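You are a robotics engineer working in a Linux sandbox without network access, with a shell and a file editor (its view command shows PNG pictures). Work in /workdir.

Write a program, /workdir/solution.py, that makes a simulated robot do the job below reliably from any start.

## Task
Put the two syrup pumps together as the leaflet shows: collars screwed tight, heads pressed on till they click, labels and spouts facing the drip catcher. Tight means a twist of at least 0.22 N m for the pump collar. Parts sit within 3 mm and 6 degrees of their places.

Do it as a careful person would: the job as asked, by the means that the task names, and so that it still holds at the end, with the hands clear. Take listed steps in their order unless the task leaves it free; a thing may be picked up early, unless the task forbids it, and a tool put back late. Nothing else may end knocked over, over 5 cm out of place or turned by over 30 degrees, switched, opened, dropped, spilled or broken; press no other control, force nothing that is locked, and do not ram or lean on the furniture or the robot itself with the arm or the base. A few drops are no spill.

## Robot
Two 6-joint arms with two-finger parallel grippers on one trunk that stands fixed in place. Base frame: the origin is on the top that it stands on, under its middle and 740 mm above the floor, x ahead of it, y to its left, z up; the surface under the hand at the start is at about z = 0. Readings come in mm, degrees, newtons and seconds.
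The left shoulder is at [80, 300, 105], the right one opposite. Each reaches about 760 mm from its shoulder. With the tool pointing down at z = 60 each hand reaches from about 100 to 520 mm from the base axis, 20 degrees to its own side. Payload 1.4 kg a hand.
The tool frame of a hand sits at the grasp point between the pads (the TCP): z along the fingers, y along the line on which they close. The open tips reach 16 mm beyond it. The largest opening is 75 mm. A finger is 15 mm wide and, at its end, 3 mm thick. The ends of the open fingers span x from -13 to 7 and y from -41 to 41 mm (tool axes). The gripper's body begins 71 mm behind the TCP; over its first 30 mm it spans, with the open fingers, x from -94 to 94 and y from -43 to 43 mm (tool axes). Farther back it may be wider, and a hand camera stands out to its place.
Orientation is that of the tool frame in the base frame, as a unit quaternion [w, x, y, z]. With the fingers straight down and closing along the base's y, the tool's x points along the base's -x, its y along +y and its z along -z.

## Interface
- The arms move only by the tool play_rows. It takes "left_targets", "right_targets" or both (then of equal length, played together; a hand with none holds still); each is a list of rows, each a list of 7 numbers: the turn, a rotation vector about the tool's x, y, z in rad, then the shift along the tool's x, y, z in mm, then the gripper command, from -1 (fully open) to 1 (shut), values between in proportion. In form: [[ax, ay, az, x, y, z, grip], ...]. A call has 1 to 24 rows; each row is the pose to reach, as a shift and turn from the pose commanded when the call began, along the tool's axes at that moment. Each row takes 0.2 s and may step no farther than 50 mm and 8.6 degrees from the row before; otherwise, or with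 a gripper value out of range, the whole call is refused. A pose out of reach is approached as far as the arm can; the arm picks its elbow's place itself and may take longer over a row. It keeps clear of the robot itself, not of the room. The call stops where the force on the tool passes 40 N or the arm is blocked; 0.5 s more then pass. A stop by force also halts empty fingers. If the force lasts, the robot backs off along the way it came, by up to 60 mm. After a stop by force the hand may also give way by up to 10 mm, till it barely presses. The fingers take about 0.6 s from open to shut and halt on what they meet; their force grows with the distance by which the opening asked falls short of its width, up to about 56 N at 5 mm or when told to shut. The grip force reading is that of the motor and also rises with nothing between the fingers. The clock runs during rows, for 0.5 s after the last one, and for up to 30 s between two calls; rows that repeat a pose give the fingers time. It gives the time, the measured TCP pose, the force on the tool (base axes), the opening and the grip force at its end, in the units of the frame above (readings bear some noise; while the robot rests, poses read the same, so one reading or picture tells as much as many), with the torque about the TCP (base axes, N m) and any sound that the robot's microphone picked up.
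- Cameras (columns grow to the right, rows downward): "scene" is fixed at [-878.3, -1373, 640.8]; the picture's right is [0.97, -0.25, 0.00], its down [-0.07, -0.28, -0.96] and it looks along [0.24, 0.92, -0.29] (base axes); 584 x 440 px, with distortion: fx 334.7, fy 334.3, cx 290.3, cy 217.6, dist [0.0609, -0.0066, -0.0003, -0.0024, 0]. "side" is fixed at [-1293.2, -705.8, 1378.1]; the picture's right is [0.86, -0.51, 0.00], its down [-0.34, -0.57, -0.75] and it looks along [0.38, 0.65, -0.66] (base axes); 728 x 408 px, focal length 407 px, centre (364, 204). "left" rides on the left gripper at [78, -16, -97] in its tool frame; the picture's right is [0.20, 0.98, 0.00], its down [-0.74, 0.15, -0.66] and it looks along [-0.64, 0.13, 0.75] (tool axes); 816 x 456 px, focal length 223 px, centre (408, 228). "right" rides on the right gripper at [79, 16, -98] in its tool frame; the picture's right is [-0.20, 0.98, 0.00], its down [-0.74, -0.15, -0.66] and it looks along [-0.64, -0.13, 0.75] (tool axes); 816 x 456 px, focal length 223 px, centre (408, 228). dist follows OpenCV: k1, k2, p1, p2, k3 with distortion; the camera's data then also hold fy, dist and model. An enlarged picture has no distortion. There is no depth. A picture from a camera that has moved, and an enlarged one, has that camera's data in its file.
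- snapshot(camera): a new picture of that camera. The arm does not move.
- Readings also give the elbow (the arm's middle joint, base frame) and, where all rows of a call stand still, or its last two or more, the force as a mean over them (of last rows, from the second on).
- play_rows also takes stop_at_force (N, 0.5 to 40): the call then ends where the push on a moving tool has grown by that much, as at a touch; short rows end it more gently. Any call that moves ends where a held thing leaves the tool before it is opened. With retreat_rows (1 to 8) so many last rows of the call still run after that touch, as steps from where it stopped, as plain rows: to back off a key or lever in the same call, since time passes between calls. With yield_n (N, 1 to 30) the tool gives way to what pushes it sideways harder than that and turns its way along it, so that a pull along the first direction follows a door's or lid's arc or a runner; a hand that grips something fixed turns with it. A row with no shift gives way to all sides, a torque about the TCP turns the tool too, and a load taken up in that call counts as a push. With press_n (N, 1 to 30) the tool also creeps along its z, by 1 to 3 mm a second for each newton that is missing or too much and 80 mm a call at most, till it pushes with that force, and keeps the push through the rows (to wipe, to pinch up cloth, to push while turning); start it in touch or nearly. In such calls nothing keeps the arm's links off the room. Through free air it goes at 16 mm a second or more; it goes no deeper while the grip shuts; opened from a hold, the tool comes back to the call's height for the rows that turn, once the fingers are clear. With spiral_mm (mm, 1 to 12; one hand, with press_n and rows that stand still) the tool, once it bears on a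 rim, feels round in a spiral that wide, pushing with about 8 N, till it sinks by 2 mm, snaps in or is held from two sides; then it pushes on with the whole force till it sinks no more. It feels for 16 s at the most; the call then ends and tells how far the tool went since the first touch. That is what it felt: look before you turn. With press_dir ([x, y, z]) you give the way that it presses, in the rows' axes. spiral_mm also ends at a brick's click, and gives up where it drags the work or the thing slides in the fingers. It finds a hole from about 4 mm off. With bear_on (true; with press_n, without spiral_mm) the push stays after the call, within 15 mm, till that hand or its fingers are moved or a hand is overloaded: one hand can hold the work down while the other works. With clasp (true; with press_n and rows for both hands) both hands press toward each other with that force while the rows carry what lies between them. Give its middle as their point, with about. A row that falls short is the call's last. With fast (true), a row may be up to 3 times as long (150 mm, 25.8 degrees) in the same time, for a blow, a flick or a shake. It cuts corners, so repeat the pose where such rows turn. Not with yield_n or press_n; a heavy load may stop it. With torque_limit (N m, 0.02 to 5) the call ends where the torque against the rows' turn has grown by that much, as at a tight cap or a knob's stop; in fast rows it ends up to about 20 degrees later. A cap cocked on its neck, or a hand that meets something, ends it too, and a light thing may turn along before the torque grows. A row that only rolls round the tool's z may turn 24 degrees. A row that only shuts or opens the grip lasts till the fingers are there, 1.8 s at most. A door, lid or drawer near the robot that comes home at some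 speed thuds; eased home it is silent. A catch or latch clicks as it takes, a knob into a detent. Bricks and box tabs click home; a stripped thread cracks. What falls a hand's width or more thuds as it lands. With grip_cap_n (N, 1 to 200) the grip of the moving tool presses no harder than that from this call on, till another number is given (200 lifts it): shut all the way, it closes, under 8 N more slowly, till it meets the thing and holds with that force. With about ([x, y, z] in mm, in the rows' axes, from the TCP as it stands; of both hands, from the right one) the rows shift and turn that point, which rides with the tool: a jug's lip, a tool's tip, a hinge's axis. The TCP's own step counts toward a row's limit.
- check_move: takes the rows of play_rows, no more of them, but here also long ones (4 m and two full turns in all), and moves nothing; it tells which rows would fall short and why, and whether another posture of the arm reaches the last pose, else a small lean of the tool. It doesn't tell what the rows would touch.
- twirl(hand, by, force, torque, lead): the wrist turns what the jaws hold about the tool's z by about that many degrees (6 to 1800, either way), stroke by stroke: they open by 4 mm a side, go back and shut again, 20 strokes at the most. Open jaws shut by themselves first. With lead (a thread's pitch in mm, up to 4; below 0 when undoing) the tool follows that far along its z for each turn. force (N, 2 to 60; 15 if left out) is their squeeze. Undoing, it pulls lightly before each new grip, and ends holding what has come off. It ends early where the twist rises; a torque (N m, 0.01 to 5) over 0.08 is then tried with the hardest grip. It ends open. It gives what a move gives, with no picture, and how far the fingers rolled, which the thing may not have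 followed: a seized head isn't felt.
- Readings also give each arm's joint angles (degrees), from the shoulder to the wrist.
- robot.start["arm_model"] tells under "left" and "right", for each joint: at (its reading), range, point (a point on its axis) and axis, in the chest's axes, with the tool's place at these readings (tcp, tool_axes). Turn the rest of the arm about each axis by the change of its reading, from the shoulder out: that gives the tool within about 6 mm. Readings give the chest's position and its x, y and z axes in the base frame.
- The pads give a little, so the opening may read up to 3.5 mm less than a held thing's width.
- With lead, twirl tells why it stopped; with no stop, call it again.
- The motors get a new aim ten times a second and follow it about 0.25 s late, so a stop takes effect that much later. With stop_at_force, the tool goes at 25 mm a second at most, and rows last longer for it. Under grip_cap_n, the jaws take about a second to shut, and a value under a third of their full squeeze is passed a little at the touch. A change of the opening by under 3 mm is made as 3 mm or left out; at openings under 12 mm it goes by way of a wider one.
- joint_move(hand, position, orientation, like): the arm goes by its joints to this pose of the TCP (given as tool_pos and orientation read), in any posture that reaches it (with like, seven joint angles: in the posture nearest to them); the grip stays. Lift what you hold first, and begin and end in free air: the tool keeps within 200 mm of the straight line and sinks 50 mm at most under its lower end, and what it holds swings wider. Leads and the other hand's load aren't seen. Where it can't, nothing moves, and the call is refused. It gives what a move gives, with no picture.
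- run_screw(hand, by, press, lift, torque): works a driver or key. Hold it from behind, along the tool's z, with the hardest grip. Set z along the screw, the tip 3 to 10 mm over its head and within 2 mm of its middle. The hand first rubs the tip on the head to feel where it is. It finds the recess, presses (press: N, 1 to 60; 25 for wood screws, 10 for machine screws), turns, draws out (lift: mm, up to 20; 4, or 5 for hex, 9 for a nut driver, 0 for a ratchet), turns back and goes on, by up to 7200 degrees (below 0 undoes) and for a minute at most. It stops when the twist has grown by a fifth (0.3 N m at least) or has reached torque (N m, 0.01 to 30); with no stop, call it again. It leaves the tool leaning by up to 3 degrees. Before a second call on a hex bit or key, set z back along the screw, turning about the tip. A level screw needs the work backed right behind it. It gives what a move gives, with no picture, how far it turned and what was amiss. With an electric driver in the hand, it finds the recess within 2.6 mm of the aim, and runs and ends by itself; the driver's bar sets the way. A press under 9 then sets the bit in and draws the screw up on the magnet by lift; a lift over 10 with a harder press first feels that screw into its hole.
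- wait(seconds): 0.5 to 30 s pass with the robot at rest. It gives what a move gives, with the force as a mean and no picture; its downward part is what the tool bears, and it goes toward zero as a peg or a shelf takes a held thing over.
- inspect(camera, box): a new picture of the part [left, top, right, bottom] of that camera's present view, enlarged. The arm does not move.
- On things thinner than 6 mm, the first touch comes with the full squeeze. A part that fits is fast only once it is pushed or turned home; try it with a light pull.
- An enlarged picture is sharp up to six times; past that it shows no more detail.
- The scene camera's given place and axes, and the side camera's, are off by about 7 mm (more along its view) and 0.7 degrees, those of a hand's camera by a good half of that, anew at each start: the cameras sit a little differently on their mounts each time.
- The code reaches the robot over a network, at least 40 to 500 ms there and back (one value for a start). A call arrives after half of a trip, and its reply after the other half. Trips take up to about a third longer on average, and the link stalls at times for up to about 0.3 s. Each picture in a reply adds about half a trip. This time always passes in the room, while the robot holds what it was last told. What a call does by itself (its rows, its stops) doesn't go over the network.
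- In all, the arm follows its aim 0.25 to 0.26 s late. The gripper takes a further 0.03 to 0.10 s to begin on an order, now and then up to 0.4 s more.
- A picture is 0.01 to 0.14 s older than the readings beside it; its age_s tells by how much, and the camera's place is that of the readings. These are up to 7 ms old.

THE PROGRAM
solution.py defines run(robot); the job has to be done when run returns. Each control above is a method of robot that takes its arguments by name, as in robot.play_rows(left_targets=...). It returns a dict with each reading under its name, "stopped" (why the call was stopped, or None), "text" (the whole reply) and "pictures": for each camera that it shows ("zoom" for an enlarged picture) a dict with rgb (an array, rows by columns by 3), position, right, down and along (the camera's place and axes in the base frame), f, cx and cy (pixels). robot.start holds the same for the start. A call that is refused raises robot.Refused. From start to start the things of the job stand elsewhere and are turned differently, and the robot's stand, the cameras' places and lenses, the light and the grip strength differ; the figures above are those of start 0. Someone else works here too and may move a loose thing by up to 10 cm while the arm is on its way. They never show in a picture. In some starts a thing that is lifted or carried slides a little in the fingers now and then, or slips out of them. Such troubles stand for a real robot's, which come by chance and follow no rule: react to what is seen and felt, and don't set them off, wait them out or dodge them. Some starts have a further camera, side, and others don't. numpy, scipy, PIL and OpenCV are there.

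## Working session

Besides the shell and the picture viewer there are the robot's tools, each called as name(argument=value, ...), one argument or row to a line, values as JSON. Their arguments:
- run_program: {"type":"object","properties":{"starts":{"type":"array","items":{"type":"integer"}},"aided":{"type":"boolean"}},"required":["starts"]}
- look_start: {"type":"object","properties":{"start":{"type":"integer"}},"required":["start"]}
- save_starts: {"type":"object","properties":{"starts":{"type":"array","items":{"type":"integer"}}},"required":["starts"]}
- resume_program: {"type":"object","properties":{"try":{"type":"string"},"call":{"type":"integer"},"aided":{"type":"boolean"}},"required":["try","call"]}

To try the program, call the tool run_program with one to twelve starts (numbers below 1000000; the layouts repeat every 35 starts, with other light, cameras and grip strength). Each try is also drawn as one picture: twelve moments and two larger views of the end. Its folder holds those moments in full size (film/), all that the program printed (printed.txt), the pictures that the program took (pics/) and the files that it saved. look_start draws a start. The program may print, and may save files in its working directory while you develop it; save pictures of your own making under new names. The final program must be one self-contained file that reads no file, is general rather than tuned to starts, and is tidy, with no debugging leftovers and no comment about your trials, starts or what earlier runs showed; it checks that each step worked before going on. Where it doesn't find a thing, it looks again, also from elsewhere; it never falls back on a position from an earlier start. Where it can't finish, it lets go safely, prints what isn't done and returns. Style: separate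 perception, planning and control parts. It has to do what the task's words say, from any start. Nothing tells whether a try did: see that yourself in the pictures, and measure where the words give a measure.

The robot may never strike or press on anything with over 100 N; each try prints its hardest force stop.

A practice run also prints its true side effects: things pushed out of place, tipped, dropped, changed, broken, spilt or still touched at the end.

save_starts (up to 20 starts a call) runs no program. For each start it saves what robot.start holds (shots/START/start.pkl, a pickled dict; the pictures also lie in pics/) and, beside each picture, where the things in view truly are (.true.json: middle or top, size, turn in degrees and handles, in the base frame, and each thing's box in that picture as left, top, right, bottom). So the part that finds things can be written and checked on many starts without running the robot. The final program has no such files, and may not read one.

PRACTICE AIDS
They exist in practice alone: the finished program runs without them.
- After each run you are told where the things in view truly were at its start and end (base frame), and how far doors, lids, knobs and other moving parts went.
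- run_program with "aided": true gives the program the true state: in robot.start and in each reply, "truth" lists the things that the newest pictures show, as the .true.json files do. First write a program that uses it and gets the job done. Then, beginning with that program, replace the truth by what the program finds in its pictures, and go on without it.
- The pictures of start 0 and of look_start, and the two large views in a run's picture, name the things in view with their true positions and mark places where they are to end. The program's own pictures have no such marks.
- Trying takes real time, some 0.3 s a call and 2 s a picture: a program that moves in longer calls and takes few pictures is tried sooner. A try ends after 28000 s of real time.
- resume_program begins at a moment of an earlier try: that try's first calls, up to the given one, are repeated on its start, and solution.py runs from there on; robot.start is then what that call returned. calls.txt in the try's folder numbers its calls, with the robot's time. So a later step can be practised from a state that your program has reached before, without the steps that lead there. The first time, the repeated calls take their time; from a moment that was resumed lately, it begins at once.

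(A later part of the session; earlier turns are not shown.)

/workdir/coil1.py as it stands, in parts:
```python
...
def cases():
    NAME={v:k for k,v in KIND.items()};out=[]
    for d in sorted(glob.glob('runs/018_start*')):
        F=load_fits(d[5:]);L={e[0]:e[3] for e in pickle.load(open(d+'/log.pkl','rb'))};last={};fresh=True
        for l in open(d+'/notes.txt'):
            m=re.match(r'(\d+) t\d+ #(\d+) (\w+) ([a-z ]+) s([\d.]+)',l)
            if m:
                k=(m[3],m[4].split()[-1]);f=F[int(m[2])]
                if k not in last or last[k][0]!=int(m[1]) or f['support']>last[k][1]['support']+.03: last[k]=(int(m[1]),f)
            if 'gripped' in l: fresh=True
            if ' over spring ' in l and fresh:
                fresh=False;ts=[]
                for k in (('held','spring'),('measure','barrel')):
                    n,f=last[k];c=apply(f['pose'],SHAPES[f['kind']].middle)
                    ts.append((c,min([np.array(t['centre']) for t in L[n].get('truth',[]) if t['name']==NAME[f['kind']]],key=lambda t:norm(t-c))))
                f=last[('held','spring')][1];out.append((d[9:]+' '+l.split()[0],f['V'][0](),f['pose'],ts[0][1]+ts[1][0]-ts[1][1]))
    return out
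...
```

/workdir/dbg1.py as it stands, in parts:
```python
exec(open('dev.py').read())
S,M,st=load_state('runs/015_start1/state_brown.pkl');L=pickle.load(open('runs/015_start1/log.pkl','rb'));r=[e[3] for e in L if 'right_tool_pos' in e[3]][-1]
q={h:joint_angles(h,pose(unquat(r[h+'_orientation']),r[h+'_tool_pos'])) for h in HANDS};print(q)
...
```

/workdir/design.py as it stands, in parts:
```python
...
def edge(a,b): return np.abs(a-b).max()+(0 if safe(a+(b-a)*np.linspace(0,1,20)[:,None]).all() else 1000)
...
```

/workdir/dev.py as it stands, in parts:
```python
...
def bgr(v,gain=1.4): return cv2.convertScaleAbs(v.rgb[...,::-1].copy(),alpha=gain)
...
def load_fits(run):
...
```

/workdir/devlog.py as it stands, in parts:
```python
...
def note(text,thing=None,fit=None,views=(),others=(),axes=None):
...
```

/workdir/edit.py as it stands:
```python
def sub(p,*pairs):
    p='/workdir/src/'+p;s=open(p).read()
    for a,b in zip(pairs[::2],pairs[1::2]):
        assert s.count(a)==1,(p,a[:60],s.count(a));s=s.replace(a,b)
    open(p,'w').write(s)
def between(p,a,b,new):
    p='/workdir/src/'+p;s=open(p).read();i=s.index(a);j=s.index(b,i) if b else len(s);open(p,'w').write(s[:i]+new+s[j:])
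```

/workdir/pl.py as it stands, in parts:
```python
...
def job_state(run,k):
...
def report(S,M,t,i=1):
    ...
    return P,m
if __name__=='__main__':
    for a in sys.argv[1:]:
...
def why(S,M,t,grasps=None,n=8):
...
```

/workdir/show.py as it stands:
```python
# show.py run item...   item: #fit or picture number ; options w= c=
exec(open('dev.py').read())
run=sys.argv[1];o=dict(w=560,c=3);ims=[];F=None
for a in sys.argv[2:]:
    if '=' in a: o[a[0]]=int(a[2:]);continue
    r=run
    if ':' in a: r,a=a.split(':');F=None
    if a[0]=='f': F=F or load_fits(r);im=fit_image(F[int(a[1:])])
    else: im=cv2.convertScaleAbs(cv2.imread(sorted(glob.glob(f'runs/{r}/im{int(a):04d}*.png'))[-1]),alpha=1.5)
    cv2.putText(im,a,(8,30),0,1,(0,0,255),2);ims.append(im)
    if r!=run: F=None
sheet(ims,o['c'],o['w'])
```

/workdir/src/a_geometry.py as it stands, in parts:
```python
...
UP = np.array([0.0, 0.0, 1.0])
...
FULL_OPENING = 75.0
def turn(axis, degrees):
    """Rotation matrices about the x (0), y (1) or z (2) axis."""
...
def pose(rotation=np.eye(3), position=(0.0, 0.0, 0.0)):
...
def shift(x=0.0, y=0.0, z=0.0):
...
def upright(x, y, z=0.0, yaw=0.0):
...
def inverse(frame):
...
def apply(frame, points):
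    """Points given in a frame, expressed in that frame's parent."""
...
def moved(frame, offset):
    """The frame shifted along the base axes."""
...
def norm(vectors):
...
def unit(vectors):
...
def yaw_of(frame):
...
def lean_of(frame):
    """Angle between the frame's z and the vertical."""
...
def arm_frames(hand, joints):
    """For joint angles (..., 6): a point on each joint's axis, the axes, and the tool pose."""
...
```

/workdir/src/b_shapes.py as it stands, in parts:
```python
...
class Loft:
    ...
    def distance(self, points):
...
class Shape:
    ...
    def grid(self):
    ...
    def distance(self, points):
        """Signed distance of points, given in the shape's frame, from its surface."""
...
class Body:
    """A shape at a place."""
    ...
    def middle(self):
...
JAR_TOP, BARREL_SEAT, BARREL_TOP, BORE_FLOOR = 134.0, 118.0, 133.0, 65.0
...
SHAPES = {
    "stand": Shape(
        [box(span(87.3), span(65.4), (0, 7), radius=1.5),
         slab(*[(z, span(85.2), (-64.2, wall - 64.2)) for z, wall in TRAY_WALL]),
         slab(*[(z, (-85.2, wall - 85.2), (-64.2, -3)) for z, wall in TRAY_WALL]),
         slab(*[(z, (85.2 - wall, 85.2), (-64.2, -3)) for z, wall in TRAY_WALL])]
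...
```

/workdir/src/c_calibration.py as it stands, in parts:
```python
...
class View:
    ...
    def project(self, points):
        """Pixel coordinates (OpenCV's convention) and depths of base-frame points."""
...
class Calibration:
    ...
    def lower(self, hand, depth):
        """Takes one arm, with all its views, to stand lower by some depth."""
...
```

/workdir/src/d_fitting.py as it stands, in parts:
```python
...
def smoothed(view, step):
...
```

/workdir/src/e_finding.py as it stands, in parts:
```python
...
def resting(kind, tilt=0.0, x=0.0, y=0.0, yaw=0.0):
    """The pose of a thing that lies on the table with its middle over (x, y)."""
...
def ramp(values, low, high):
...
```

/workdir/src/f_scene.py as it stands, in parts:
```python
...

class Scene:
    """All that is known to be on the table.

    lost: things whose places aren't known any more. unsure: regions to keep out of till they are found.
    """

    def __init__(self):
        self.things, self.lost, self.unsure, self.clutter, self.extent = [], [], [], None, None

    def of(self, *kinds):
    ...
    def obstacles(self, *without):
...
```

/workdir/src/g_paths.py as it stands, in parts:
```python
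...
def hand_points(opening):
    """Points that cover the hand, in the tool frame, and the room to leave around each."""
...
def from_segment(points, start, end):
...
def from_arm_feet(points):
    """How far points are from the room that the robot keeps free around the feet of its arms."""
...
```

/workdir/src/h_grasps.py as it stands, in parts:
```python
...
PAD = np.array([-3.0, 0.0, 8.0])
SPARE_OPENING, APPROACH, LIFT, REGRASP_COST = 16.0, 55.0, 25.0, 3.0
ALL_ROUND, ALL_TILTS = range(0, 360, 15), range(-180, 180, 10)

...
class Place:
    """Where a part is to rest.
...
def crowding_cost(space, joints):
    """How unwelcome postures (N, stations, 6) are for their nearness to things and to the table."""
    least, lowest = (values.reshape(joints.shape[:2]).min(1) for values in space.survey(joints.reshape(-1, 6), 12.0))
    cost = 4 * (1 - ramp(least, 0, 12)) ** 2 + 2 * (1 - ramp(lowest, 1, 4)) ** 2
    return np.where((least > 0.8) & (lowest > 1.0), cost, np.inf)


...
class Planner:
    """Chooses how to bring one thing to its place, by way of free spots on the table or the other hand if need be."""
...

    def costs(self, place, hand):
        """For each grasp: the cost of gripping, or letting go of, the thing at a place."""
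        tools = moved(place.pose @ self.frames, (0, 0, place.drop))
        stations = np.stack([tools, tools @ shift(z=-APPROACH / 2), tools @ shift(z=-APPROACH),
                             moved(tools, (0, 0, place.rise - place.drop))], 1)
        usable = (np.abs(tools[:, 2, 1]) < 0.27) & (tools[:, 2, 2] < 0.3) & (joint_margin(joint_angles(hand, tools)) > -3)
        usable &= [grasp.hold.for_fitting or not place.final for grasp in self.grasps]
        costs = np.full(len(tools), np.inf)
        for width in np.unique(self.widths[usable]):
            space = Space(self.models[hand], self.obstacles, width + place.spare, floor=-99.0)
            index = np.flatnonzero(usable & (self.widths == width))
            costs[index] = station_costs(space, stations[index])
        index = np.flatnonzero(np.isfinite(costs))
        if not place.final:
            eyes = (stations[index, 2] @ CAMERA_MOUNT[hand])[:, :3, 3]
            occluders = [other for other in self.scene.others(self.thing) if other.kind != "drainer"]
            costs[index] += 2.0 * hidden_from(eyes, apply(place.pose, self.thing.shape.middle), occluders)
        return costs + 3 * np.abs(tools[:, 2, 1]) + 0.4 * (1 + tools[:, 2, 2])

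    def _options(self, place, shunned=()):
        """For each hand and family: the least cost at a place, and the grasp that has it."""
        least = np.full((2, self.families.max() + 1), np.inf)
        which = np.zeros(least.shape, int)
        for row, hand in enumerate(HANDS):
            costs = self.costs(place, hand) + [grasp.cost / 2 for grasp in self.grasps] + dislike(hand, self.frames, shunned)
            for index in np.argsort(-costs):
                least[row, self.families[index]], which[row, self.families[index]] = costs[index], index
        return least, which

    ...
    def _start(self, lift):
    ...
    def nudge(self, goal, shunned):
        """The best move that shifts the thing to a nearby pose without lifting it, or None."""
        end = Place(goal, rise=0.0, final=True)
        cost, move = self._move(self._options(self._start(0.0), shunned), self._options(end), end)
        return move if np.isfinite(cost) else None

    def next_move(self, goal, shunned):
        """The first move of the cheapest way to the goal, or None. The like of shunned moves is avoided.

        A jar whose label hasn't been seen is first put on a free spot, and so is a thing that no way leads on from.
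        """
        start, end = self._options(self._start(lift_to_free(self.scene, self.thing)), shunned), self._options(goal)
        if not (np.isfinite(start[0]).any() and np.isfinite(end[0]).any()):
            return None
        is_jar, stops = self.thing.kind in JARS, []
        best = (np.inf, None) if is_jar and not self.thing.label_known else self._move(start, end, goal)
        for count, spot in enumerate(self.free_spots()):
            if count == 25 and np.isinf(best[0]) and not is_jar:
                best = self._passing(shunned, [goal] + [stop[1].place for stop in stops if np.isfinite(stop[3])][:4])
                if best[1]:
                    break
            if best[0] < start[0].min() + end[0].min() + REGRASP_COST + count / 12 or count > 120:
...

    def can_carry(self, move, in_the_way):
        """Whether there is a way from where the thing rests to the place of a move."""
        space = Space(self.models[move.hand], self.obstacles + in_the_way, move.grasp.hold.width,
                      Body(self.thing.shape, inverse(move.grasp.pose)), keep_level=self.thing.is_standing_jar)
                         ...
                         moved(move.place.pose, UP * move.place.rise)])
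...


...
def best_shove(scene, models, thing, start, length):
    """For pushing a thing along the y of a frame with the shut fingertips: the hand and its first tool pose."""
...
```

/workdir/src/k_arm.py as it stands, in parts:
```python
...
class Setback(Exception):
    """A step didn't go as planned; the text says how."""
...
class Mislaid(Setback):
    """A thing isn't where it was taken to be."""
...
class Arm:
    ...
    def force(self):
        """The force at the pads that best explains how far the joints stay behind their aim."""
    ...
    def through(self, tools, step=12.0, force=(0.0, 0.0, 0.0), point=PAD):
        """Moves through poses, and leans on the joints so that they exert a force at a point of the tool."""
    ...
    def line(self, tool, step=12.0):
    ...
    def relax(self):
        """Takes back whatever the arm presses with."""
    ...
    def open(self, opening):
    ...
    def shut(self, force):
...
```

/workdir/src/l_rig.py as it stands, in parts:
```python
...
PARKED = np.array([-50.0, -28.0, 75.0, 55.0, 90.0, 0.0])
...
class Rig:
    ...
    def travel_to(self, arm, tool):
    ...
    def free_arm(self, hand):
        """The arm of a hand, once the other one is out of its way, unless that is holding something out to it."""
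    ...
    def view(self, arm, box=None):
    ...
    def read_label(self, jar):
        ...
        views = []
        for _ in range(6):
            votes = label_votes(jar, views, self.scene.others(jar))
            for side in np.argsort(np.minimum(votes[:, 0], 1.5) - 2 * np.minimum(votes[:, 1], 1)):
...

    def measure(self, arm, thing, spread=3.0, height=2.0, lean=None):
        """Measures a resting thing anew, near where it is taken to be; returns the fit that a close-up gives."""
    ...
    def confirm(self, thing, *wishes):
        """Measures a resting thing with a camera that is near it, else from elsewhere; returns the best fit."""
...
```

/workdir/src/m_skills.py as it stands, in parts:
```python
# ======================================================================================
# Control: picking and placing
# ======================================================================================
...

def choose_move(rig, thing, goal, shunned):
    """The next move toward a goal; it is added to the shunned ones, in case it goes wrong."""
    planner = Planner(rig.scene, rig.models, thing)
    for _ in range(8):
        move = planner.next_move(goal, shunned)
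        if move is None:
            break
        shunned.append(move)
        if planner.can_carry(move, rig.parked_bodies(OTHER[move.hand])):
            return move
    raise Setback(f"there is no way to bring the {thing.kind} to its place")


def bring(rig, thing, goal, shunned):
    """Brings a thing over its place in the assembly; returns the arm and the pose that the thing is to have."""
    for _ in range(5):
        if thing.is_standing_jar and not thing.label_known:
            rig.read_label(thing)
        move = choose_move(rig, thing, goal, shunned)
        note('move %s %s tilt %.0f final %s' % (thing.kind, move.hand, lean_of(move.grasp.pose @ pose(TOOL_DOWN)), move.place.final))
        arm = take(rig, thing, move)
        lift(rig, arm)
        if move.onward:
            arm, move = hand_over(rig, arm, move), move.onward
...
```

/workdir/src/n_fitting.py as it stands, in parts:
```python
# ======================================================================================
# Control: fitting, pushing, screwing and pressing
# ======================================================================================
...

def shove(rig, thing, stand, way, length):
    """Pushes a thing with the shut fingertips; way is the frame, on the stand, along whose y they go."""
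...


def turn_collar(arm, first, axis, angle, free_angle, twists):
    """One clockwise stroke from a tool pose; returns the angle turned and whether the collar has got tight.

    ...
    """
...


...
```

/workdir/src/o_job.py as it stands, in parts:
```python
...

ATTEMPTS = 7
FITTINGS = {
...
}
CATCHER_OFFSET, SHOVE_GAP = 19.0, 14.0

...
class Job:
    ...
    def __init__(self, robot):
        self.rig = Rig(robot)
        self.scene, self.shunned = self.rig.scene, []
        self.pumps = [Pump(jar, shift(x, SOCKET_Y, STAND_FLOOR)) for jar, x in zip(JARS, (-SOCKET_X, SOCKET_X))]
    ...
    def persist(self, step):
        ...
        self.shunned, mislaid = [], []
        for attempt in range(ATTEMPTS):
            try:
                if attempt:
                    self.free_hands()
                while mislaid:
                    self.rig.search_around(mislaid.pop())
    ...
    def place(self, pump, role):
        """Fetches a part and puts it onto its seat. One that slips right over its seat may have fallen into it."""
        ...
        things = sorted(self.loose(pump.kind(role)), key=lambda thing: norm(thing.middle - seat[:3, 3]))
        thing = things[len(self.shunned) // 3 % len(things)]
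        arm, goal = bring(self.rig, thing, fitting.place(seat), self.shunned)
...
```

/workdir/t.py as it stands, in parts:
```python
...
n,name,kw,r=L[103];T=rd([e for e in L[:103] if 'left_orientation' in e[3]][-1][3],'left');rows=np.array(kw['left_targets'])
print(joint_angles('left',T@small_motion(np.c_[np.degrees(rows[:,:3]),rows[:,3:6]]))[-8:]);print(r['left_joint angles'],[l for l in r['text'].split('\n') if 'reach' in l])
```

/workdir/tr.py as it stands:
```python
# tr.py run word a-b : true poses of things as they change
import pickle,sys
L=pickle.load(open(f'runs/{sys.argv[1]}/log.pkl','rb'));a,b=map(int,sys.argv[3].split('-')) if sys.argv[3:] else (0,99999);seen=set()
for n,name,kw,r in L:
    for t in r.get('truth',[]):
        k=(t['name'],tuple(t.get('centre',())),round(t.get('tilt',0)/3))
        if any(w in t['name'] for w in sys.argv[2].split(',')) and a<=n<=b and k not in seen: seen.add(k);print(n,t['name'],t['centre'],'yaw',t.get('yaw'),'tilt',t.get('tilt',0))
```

```bash
cd /workdir && export OMP_NUM_THREADS=1; cat > t1.py <<'P'
exec(open('pl.py').read().replace("__name__=='__main__'","0"))
S,M,st=job_state('020_start54',3)
t=S.of('barrel')[1];print(t.middle,t.pose[:3,2]);why(S,M,t,n=10)
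print([(o.kind,o.middle.round(),round(yaw_of(o.pose))) for o in S.things if norm(o.middle-t.middle)<400])
S,M,st=job_state('020_start49',4)
t=[t for t in S.of('barrel') if not t.fitted][0];print(t.middle,t.pose[:3,2]);why(S,M,t,n=6);P,m=report(S,M,t);print(m.grasp.pose, (t.pose@m.grasp.pose))
P
python3 t1.py; python3 calls.py 020_start49 337-346 | cut -c1-200; python3 tr.py 020_start49 barrel 330-350; python3 show.py 020_start49 f64 f65 348 353 c=2 w=700
```

```text
[601.1  -56.37  11.54] [0.03 1.   0.08]
left [  3.  12. 122.] 34 jm 10 own 188 low 1 {}
left [  3.  12. 122.] 38 jm 10 own 191 low 1 {}
right [  2.   9. 112.] 42 jm 32 own 192 low 0 {}
right [  2.   8. 112.] 47 jm 41 own 201 low 0 {}
right [ 2.  9. 88.] 37 jm 30 own 188 low 0 {}
right [ 2.  8. 88.] 47 jm 43 own 204 low -0 {}
right [  2.   7. 112.] 51 jm 47 own 209 low -0 {}
right [ 2.  9. 73.] 37 jm 32 own 190 low -1 {}
right [ 3. 10. 62.] 29 jm 15 own 173 low -1 {}
right [ 2.  8. 73.] 47 jm 43 own 205 low -2 {}
[('leaflet', array([614., 281., 132.]), -90), ('brown jar', array([447., 150.,  74.]), -93), ('honey jar', array([441.,  58.,  74.]), -93), ('drainer', array([258., -98.,  24.]), -89), ('stand', array([413., 105.,  22.]), -93), ('catcher', array([381., 109.,  15.]), -93), ('barrel', array([601., -56.,  12.]), 178), ('plunger', array([258., -70.,  45.]), -89), ('collar', array([285.,  59.,  16.]), 0), ('head', array([297., 147.,  13.]), 171), ('spring', array([413., 281.,  16.]), 0), ('spring', array([ 367., -221.,   15.]), 0)]
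[ 580.99 -137.77   11.39] [-0.44  0.89  0.09]
right [  3.  12. 117.] 15 jm 21 own 183 low 5 {}
right [  3.  12. 118.] 16 jm 21 own 181 low 5 {}
right [  3.  12. 116.] 16 jm 21 own 185 low 4 {}
right [  3.  12. 119.] 18 jm 20 own 179 low 4 {}
right [  3.  11. 116.] 18 jm 20 own 186 low 4 {}
right [  3.  12. 119.] 21 jm 19 own 177 low 3 {}
barrel [ 581. -138.   11.] lean 85 start [ 0 21] [inf 0.8] end [33 24] [0.1 0.2] direct 1.2 ('right', True) 1s
[[  0.07   0.97  -0.25   3.24]
 [  0.25  -0.26  -0.93  12.08]
 [ -0.97   0.    -0.26 118.67]
 [  0.     0.     0.     1.  ]] [[  0.38  -0.88   0.3  555.49]
 [ -0.91  -0.41  -0.05 -93.62]
 [  0.16  -0.26  -0.95  28.09]
 [  0.     0.     0.     1.  ]]
338 r 6 cmd [  7.    1.7 -26.9] got [  5.8   1.7 -28.1] lag [ 2.  -2.4 -2.6] 0.1 F [-1.7 -0.4 -0.1] Tz 0.01 o 48.5  
339 r 3 cmd [0.6 0.6 0.2] got [-0.1 -0.1 -1.1] lag [ 2.7 -1.7 -1.3] 0.4 F [-4.4 -1.  -0.6] Tz -0.05 o 48.5  
340 r 3 cmd [0.7 0.7 1. ] got [ 1.7  0.5 -0.8] lag [ 1.7 -1.5  0.5] 0.4 F [0.3 0.7 0.2] Tz 0.00 o 48.5  
341 r 3 cmd [-0.5  0.3  1.5] got [-0.3  0.1 -0.3] lag [ 1.5 -1.3  2.3] 0.4 F [-1.1 -1.1 -0.3] Tz 0.02 o 48.5  
342 r 3 cmd [-0.9  1.7  1.8] got [-0.2  0.9  1.4] lag [ 0.9 -0.5  2.7] 0.4 F [-1.1 -1.1 -0.2] Tz 0.01 o 48.5  
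343 r 3 cmd [-1.   1.6  0.8] got [-0.7  0.4  1. ] lag [0.6 0.7 2.5] 0.5 F [-1.9 -1.6 -1. ] Tz 0.00 o 48.5  
344 r 1 cmd [ 0. -0.  0.] got [-0.4  0.5  2.5] lag [ 1.   0.2 -0. ] 0.3 F [3.1 0.6 0.2] Tz 0.02 o 31.2  
345 r 6 cmd [-0.5 -0.7 27.4] got [-0.5 -1.1 22.6] lag [1.  0.7 4.7] 0.5 F [1.9 0.8 0.7] Tz 0.08 o 16.0 stopped in row 6 (right hand): the held thing left the tool; stopped in row 6 (right hand): the h
346 r 2 cmd [ 0.  0. -0.] got [-0.2 -1.9 -1.3] lag [0.2 1.9 1.3] 0.3 F [-0.7 -0.5 -1.1] Tz 0.00 o 0.0  
330 pump barrel [440.0, 195.0, 91.0] yaw 83.0 tilt 0
330 pump barrel [585.0, -134.0, 11.0] yaw -153.0 tilt 85
344 pump barrel [585.0, -135.0, 13.0] yaw -152.0 tilt 85
345 pump barrel [626.0, -121.0, 11.0] yaw 27.0 tilt 85
346 pump barrel [643.0, -121.0, 11.0] yaw 176.0 tilt 85Traceback (most recent call last):
  File "/workdir/show.py", line 9, in <module>
    else: im=cv2.convertScaleAbs(cv2.imread(sorted(glob.glob(f'runs/{r}/im{int(a):04d}*.png'))[-1]),alpha=1.5)
                                            ~~~~~~~~~~~~~~~~~~~~~~~~~~~~~~~~~~~~~~~~~~~~~~~~~~^^^^
IndexError: list index out of range
```

View /workdir/pics/a.png

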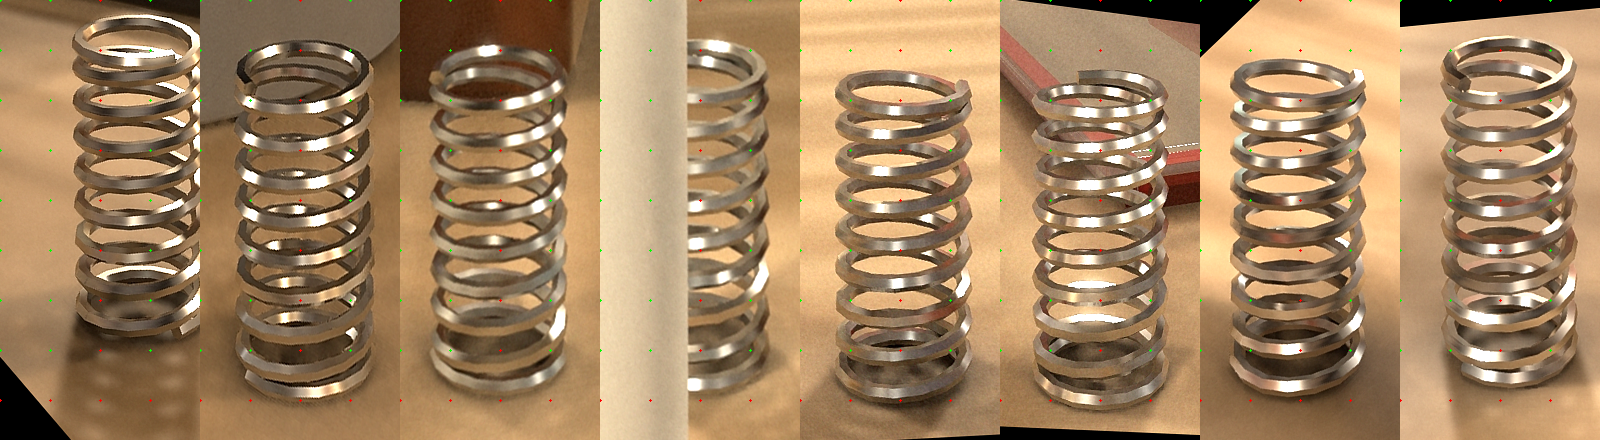

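View /workdir/runs/020_start54/film.png

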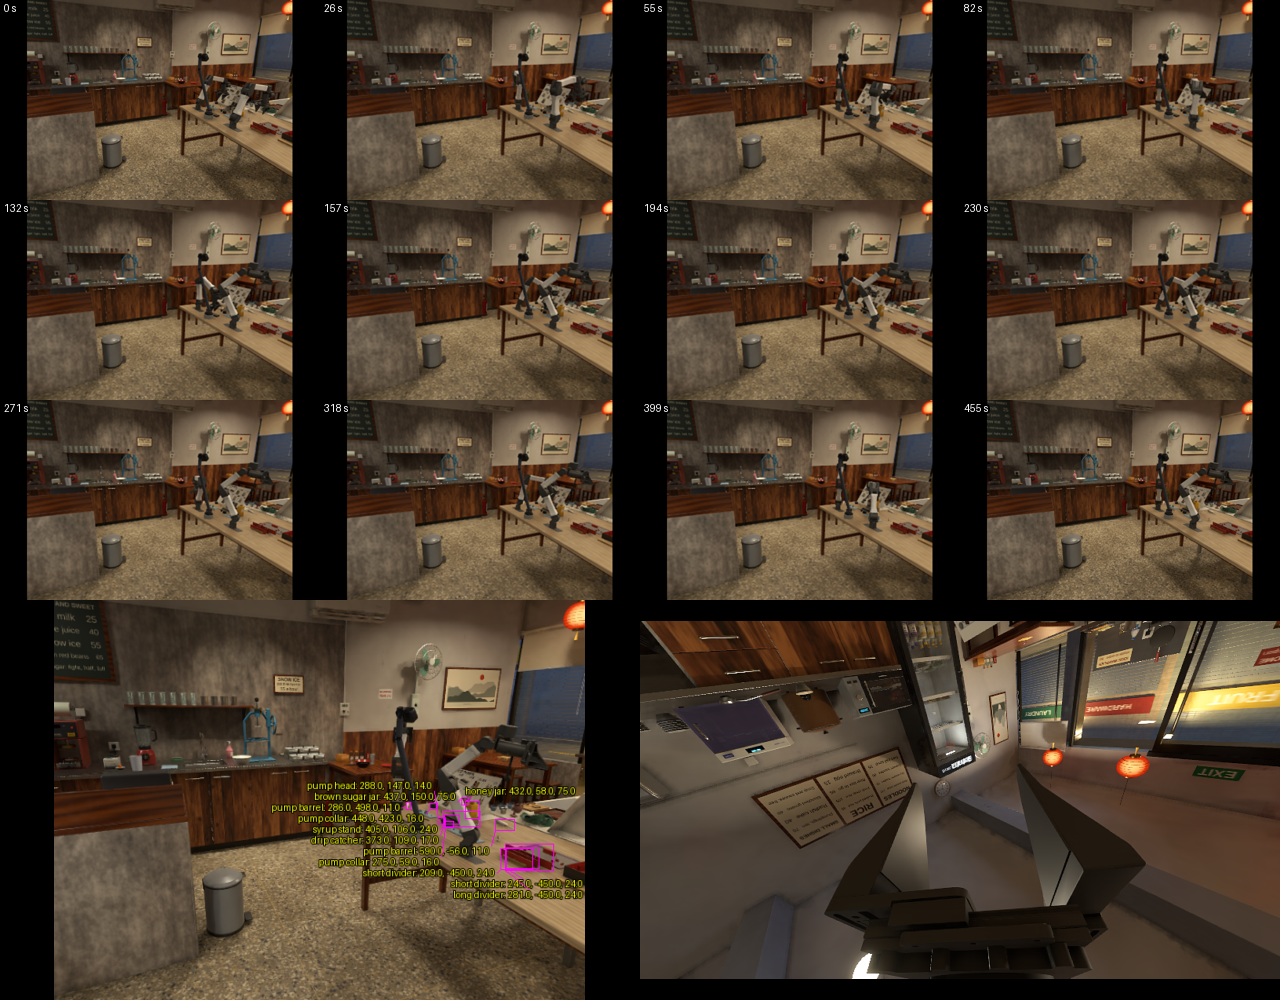

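```bash
cd /workdir && export OMP_NUM_THREADS=1; python3 - <<'P'
import pickle
L=pickle.load(open('runs/020_start47/log.pkl','rb'))
for n,name,kw,r in L[414:416]: print(n,r['stopped'],r['text'][:420],r['right_joint angles'],r['right_tool_pos'],r['left_joint angles'])
from edit import *
sub('h_grasps.py',
'''    cost = 4 * (1 - ramp(least, 0, 12)) ** 2 + 2 * (1 - ramp(lowest, 1, 4)) ** 2
    return np.where((least > 0.8) & (lowest > 1.0), cost, np.inf)
''','''    cost = 4 * (1 - ramp(least, 0, 12)) ** 2 + 7 * (1 - ramp(lowest, -2, 4)) ** 2
    return np.where((least > 0.8) & (lowest > -2), cost, np.inf)
''',
'''    def costs(self, place, hand):
        """For each grasp: the cost of gripping, or letting go of, the thing at a place."""
''','''    def costs(self, place, hand, slant=0.27):
        """For each grasp: the cost of gripping, or letting go of, the thing at a place.

        The line on which the jaws close may be off the level by an angle whose sine is slant.
        """
''','np.abs(tools[:, 2, 1]) < 0.27)','np.abs(tools[:, 2, 1]) < slant)',
'''        costs = self.costs(place, hand)
        return place.pose @ self.frames[np.argmin(costs)] if np.isfinite(costs).any() else None
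''','''        costs = np.minimum(self.costs(place, hand), 5 + self.costs(replace(place, drop=place.drop + 4), hand, 0.42))
        return place.pose @ self.frames[np.argmin(costs)] if np.isfinite(costs).any() else None
''',
'''    def can_carry(self, move, in_the_way):
''','''    def freeing_push(self):
        """For a thing that can't be gripped where it is: the frame along whose y to push it, and how far; or None."""
        thing, options = self.thing, []
        points, frame = thing.points[::3], self._start(LIFT).pose
        centre = np.append(points[:, :2].mean(0), max(points[:, 2].min(), 0) + 3.5)
        for heading, length in itertools.product(range(0, 360, 20), (30, 70)):
            ahead = turn(2, heading)[:, 1]
            swept = points + np.linspace(0, length, 8)[:, None, None] * ahead
            room = np.min([other.distance(swept).min(1) for other in self.obstacles], 0)
            if room.min() > min(room[0] - 1, 8):
                behind = centre - np.arange(150)[:, None] * ahead
                near = np.min([thing.distance(behind + UP * rise) for rise in (0, 8, 16)], 0) < SHOVE_GAP
                way = upright(*behind[np.flatnonzero(near).max(initial=0)], heading)
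                cost = min(self._options(Place(moved(frame, ahead * length)))[0].min(), 20)
                options.append((cost + norm(centre + ahead * length - EASY_SPOT) / 200, way, length))
        for _, way, length in sorted(options, key=lambda option: option[0]):
            if best_shove(self.scene, self.models, thing, way, length + SHOVE_GAP):
                return way, length
        return None

    def can_carry(self, move, in_the_way):
''',
'SPARE_OPENING, APPROACH, LIFT, REGRASP_COST = 16.0, 55.0, 25.0, 3.0\n','SPARE_OPENING, APPROACH, LIFT, SHOVE_GAP, REGRASP_COST = 16.0, 55.0, 25.0, 14.0, 3.0\nEASY_SPOT = np.array([350.0, 0.0, 0.0])\n')
sub('o_job.py','CATCHER_OFFSET, SHOVE_GAP = 19.0, 14.0','CATCHER_OFFSET = 19.0',
'self.scene, self.shunned = self.rig.scene, []','self.scene, self.shunned, self.attempt = self.rig.scene, [], 0',
'''        for attempt in range(ATTEMPTS):
            try:
                if attempt:
''','''        for attempt in range(ATTEMPTS):
            self.attempt = attempt
            try:
                if attempt:
''','things[len(self.shunned) // 3 % len(things)]','things[self.attempt // 3 % len(things)]','ATTEMPTS = 7','ATTEMPTS = 9')
s=open('src/n_fitting.py').read();i=s.index('def shove(');j=s.index('def turn_collar');open('src/n_fitting.py','w').write((s[:i]+s[j:]).replace('fitting, pushing, screwing','fitting, screwing'))
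sub('m_skills.py','# Control: picking and placing','# Control: picking, placing and pushing',
'''def choose_move(rig, thing, goal, shunned):
    """The next move toward a goal; it is added to the shunned ones, in case it goes wrong."""
''','''def shove(rig, thing, landmark, way, length):
    """Pushes a thing with the shut fingertips; way is the frame, on a landmark thing, along whose y they go."""
    plan = best_shove(rig.scene, rig.models, thing, landmark.pose @ way, length)
    if plan is None:
        raise Setback(f"there is no room to push the {thing.kind}")
    arm, local_tool = rig.free_arm(plan[0]), inverse(landmark.pose) @ plan[1]
    arm.open(FULL_OPENING)
    rig.travel_to(arm, plan[1] @ shift(z=-APPROACH))
    if rig.measure(arm, landmark).refuted:
        raise Mislaid(landmark, f"the {landmark.kind} isn't where it was")
    arm.shut(10)
    tool, ahead = landmark.pose @ local_tool, unit((landmark.pose @ way)[:3, 1] * (1, 1, 0))
    arm.line(moved(tool, UP * LIFT))
    if arm.lower(tool, steered=0, step=5.0) > 3:
        raise Setback(f"the fingers don't get down beside the {thing.kind}")
    for gone in np.arange(3, length + 9, 3):
        arm.through(moved(tool, ahead * gone)[None])
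        note('  shove %.0f at %s strain %s' % (gone, apply(inverse(landmark.pose), apply(arm.tool, PAD)), arm.force()))
        if (arm.tool - tool)[:3, 3] @ ahead > length or arm.force() @ ahead > 4:
            break
    arm.relax()
    arm.line(moved(arm.tool, -8 * ahead) @ shift(z=-APPROACH))
    arm.open(FULL_OPENING)


def push_free(rig, thing):
    """Pushes a thing that is too far off or hemmed in toward where it can be gripped."""
    push = Planner(rig.scene, rig.models, thing).freeing_push()
    if push is None:
        raise Setback(f"there is no way to bring the {thing.kind} to its place")
    way, length = push
    note('push %s along %s by %.0f' % (thing.kind, way[:3, 1], length))
    shove(rig, thing, thing, inverse(thing.pose) @ way, length + SHOVE_GAP / 2)
    thing.pose = moved(thing.pose, way[:3, 1] * length)
    if not rig.confirm(thing, 5.0).shown:
        raise Mislaid(thing, f"the {thing.kind} didn't go where it was pushed")


def choose_move(rig, thing, goal, shunned):
    """The next move toward a goal, or None. It is added to the shunned ones, in case it goes wrong."""
''',
'''    planner = Planner(rig.scene, rig.models, thing)
    for _ in range(8):
        move = planner.next_move(goal, shunned)
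        if move is None:
            break
''','''    planner = Planner(rig.scene, rig.models, thing)
    if not planner.can_reach(goal):
        raise Setback(f"no hand can get the {thing.kind} into its place")
    for _ in range(8):
        move = planner.next_move(goal, shunned)
        if move is None:
            break
''',
'''            return move
    raise Setback(f"there is no way to bring the {thing.kind} to its place")
''','''            return move
    return None
''',
'''        move = choose_move(rig, thing, goal, shunned)
''','''        move = choose_move(rig, thing, goal, shunned)
        if move is None:
            push_free(rig, thing)
            continue
''','for _ in range(5):\n        if thing.is_standing_jar','for _ in range(6):\n        if thing.is_standing_jar')
sub('h_grasps.py','''        if not (np.isfinite(start[0]).any() and np.isfinite(end[0]).any()):
''','''        if np.isinf(start[0]).all():
''','''    def next_move(self, goal, shunned):
''','''    def can_reach(self, place):
        return np.isfinite(self._options(place)[0]).any()

    def next_move(self, goal, shunned):
''')
P
cat > t1.py <<'P'
exec(open('pl.py').read().replace("__name__=='__main__'","0"))
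S,M,st=job_state('020_start54',3)
t=S.of('barrel')[1];P,m=report(S,M,t)
S,M,st=job_state('020_start49',4)
t=[t for t in S.of('barrel') if not t.fitted][0];t.pose=resting('barrel',85,638,-126,176);P,m=report(S,M,t);t0=time.time();print(P.freeing_push(),time.time()-t0)
t.pose=resting('barrel',85,690,-126,176);P,m=report(S,M,t);t0=time.time();w=P.freeing_push();print(w,time.time()-t0);print(best_shove(S,M,t,w[0],w[1]+14))
P
python3 t1.py; grep -h -B1 "EMPTY" runs/020_start*/notes.txt | head -8
```

```text
414 None time: 597.9
left_tool_pos: [226.9, 498.8, 457.2]
left_orientation: [0.569, -0.329, 0.706, 0.265]
left_wrist_force: [2.3, -0.8, 2.3]
left_wrist_torque: [-0.04, 0.01, 0.04]
left_opening: 25.5
left_finger_force: 0.1
left_joint angles: [-49.9, -27.6, 0.0, 74.1, 55.8, 90.1, 0.1]
left_elbow: [-6.2, 222.1, 339.0]
right_tool_pos: [387.1, -94.1, 286.3]
right_orientation: [0.397, 0.122, 0.909, 0.027]
right_wrist_force: [1.4, 1 [40.9, 5.5, 0.0, 69.1, 68.1, 120.9, 45.5] [387.1, -94.1, 286.3] [-49.9, -27.6, 0.0, 74.1, 55.8, 90.1, 0.1]
415 None time: 600.9
left_tool_pos: [226.8, 498.9, 457.2]
left_orientation: [0.568, -0.33, 0.706, 0.265]
left_wrist_force: [1.6, -0.4, 1.8]
left_wrist_torque: [-0.04, 0.04, 0.01]
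left_opening: 25.5
left_finger_force: 0.0
left_joint angles: [-49.9, -27.6, 0.0, 74.1, 55.8, 90.1, 0.1]
left_elbow: [-6.2, 222.1, 339.0]
right_tool_pos: [143.6, 140.4, 130.8]
right_orientation: [0.314, -0.092, 0.944, 0.042]
right_wrist_force: [1.3, - [87.2, 31.9, 0.0, 64.3, 72.1, 125.3, 72.3] [143.6, 140.4, 130.8] [-49.9, -27.6, 0.0, 74.1, 55.8, 90.1, 0.1]
barrel [601. -56.  12.] lean 86 start [ 0 12] [inf 3.1] end [36 29] [0.1 0.2] direct inf ('right', False) 8s
barrel [ 638. -126.   12.] lean 85 start [0 3] [inf 5.9] end [33 24] [0.1 0.2] direct inf ('right', False) 18s
(array([[ -0.17,  -0.98,   0.  , 668.66],
       [  0.98,  -0.17,   0.  , -90.81],
       [  0.  ,   0.  ,   1.  ,   3.5 ],
       [  0.  ,   0.  ,   0.  ,   1.  ]]), 70) 5.082784175872803
barrel [ 690. -126.   12.] lean 85 start [0 0] [inf inf] end [33 24] [0.1 0.2] direct inf None 0s
None 1.7872231006622314
421 t680 #59 measure barrel s0.82 n221 d[0.1 0.2 0.  0.7 0.8 2.5] at [348.2  52.5  25.7]
421 t680 EMPTY BORE
423 t683 #60 measure barrel s0.83 n218 d[-0.1  0.4  0.   0.1 -0.2  3.6] at [336.5 -39.4  27. ]
423 t683 EMPTY BORE
--
390 t617 #50 measure barrel s0.79 n219 d[-0.  -0.1  0.   0.4 -2.9  1.2] at [393.5  15.3  26.1]
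390 t617 EMPTY BORE
392 t620 #51 measure barrel s0.83 n220 d[-0.1 -0.   0.   1.7 -0.1  2.6] at [399.3 -75.8  26.9]Traceback (most recent call last):
  File "/workdir/t1.py", line 6, in <module>
    t.pose=resting('barrel',85,690,-126,176);P,m=report(S,M,t);t0=time.time();w=P.freeing_push();print(w,time.time()-t0);print(best_shove(S,M,t,w[0],w[1]+14))
                                                                                                                                                ~^^^
TypeError: 'NoneType' object is not subscriptable
```

```bash
cd /workdir && export OMP_NUM_THREADS=1; cat > t1.py <<'P'
exec(open('pl.py').read().replace("__name__=='__main__'","0"))
L=pickle.load(open('runs/020_start47/log.pkl','rb'))
print([l for l in L[415][3]['text'].split('\n') if 'reach' in l])
S,M,st=job_state('020_start49',4)
t=[t for t in S.of('barrel') if not t.fitted][0];t.pose=resting('barrel',85,690,-126,176)
print([(getattr(o,'kind','B'),round(o.distance(t.points).min())) for o in S.obstacles(t)][-6:])
for x in (680,700,720,740,760): 
    p=best_shove(S,M,t,upright(x,-200,3.5,90),30) ;print(x,p and lean_of(p[1]))
import re
ims=[]
for s in (35,37,40,47,48,51):
    T=open(f'runs/020_start{s}/notes.txt').read();F=load_fits(f'020_start{s}')
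    for pat in (r'#(\d+) measure barrel.*\n.*EMPTY',r'#(\d+) measure barrel.*\n.*measure spring'):
        f=F[int(re.findall(pat,T)[0])];v=f['V'][0]();c=v.project(apply(f['pose'],UP*110))[0];ims.append(cv2.resize(cv2.getRectSubPix(bgr(v,1.6),(240,240),tuple(map(float,c))),(260,260)))
grid(ims[::2]+ims[1::2],6)
P
python3 t1.py
```

```text
['right hand out of reach, approached as far as the arm can: row 12 (row 12: the arm would meet the other arm; short by 22.0 mm and 2.0 degrees)']
[('spring', 217), ('spring', 477), ('B', 622), ('B', 632), ('B', 577), ('B', 9)]
680 130.0
700 None
720 None
740 None
760 None
```

View /workdir/pics/a.png

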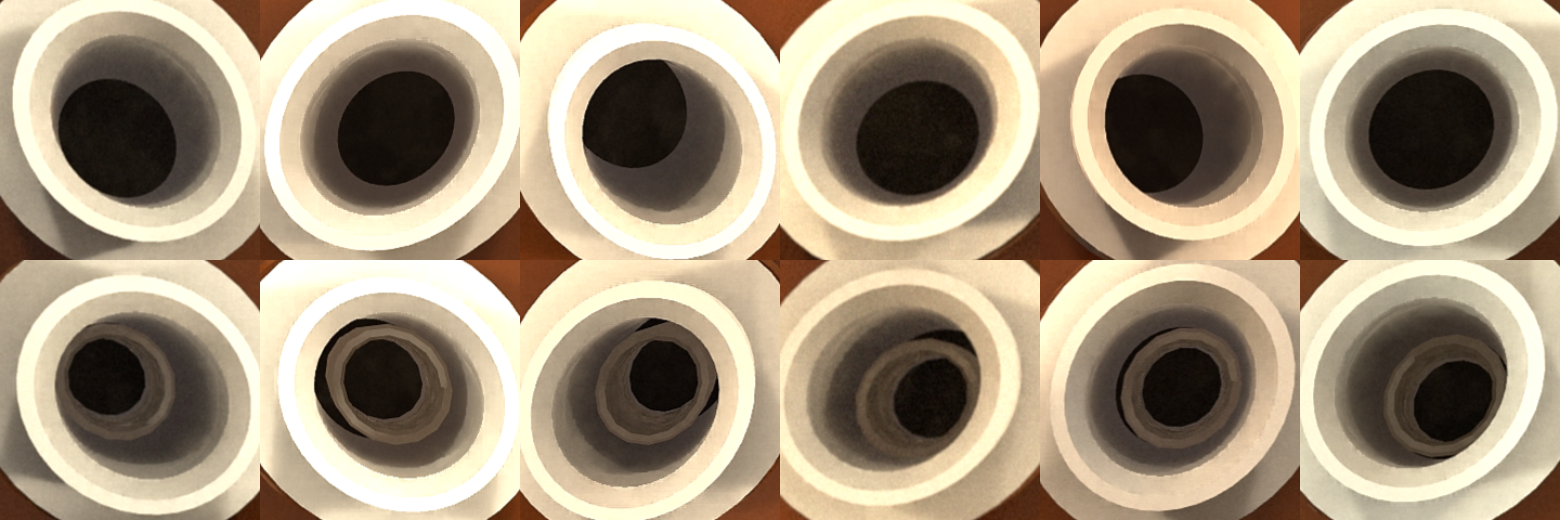

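```bash
cd /workdir && export OMP_NUM_THREADS=1; python3 - <<'P'
from edit import *
sub('f_scene.py','''class Scene:
''','''def dark_floor_width(barrel, view):
    """How wide the black floor of a barrel's bore shows from above; a spring in the bore hides its edge."""
    ticks = np.arange(-15, 15, 0.2)
    floor = np.stack(np.meshgrid(ticks, ticks, [BORE_FLOOR]), -1)[:, :, 0]
    pixels = np.float32(view.project(apply(barrel.pose, floor))[0])
    bright = np.log(cv2.remap(smoothed(view, 2), pixels, None, cv2.INTER_LINEAR, borderValue=(255,) * 3).mean(-1) + 8)
    dark = ndimage.binary_opening(bright < np.percentile(bright, 2) + 0.3, iterations=6)
    return 2 * 0.2 * cv2.minEnclosingCircle(np.float32(np.argwhere(dark)))[1] if dark.any() else 0.0


class Scene:
''')
P
cat > t1.py <<'P'
exec(open('pl.py').read().replace("__name__=='__main__'","0"))
import re
for pat in (r'#(\d+) measure barrel.*\n.*EMPTY',r'#(\d+) measure barrel.*\n.*measure spring'):
    W=[]
    for d in glob.glob('runs/020_start*')+glob.glob('runs/018_start*'):
        T=open(d+'/notes.txt').read();F=load_fits(d[5:])
        for k in re.findall(pat,T): f=F[int(k)];W.append(dark_floor_width(Body(SHAPES['barrel'],f['pose']),f['V'][0]()))
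    print(np.sort(W).round(1))
q=np.array([87.2,31.9,64.3,72.1,125.3,72.3]);P,_,T=arm_frames('right',q);O=arm_frames('left',PARKED)[0]
cam=apply(T,[87,16,-114]);pts=apply(T,hand_points(30)[0]);print(cam,from_segment(cam,O[1],O[2]),from_arm_feet(cam),from_segment(pts,O[1],O[2]).min(),from_arm_feet(pts).min(),P[2:5])
P
python3 t1.py
```

```text
[15.5 16.  16.1 16.1 16.1 16.1 16.1 16.1 16.2 16.2 16.2 16.2 16.2 16.2 16.2 16.2 16.2 16.2 16.2 16.3]
[10.3 10.5 10.5 10.5 10.5 10.5 10.5 10.5 10.5 10.6 10.6 10.6 10.6 10.6 10.6 10.6 10.6 10.6 10.6 10.6 10.6 10.7 10.7 10.7 10.7 10.7 10.7 10.7 10.7 10.7 10.7 10.7 10.7
 10.7 10.7 10.7 10.8 10.8 10.8 10.8]
[  5.22 127.52 169.7 ] 151.59684689460178 125.93694740290363 96.95555867226801 79.88858085436416 [[  67.79 -140.68  329.13]
 [  80.01  109.07  362.32]
 [  80.74  124.05  289.86]]
```

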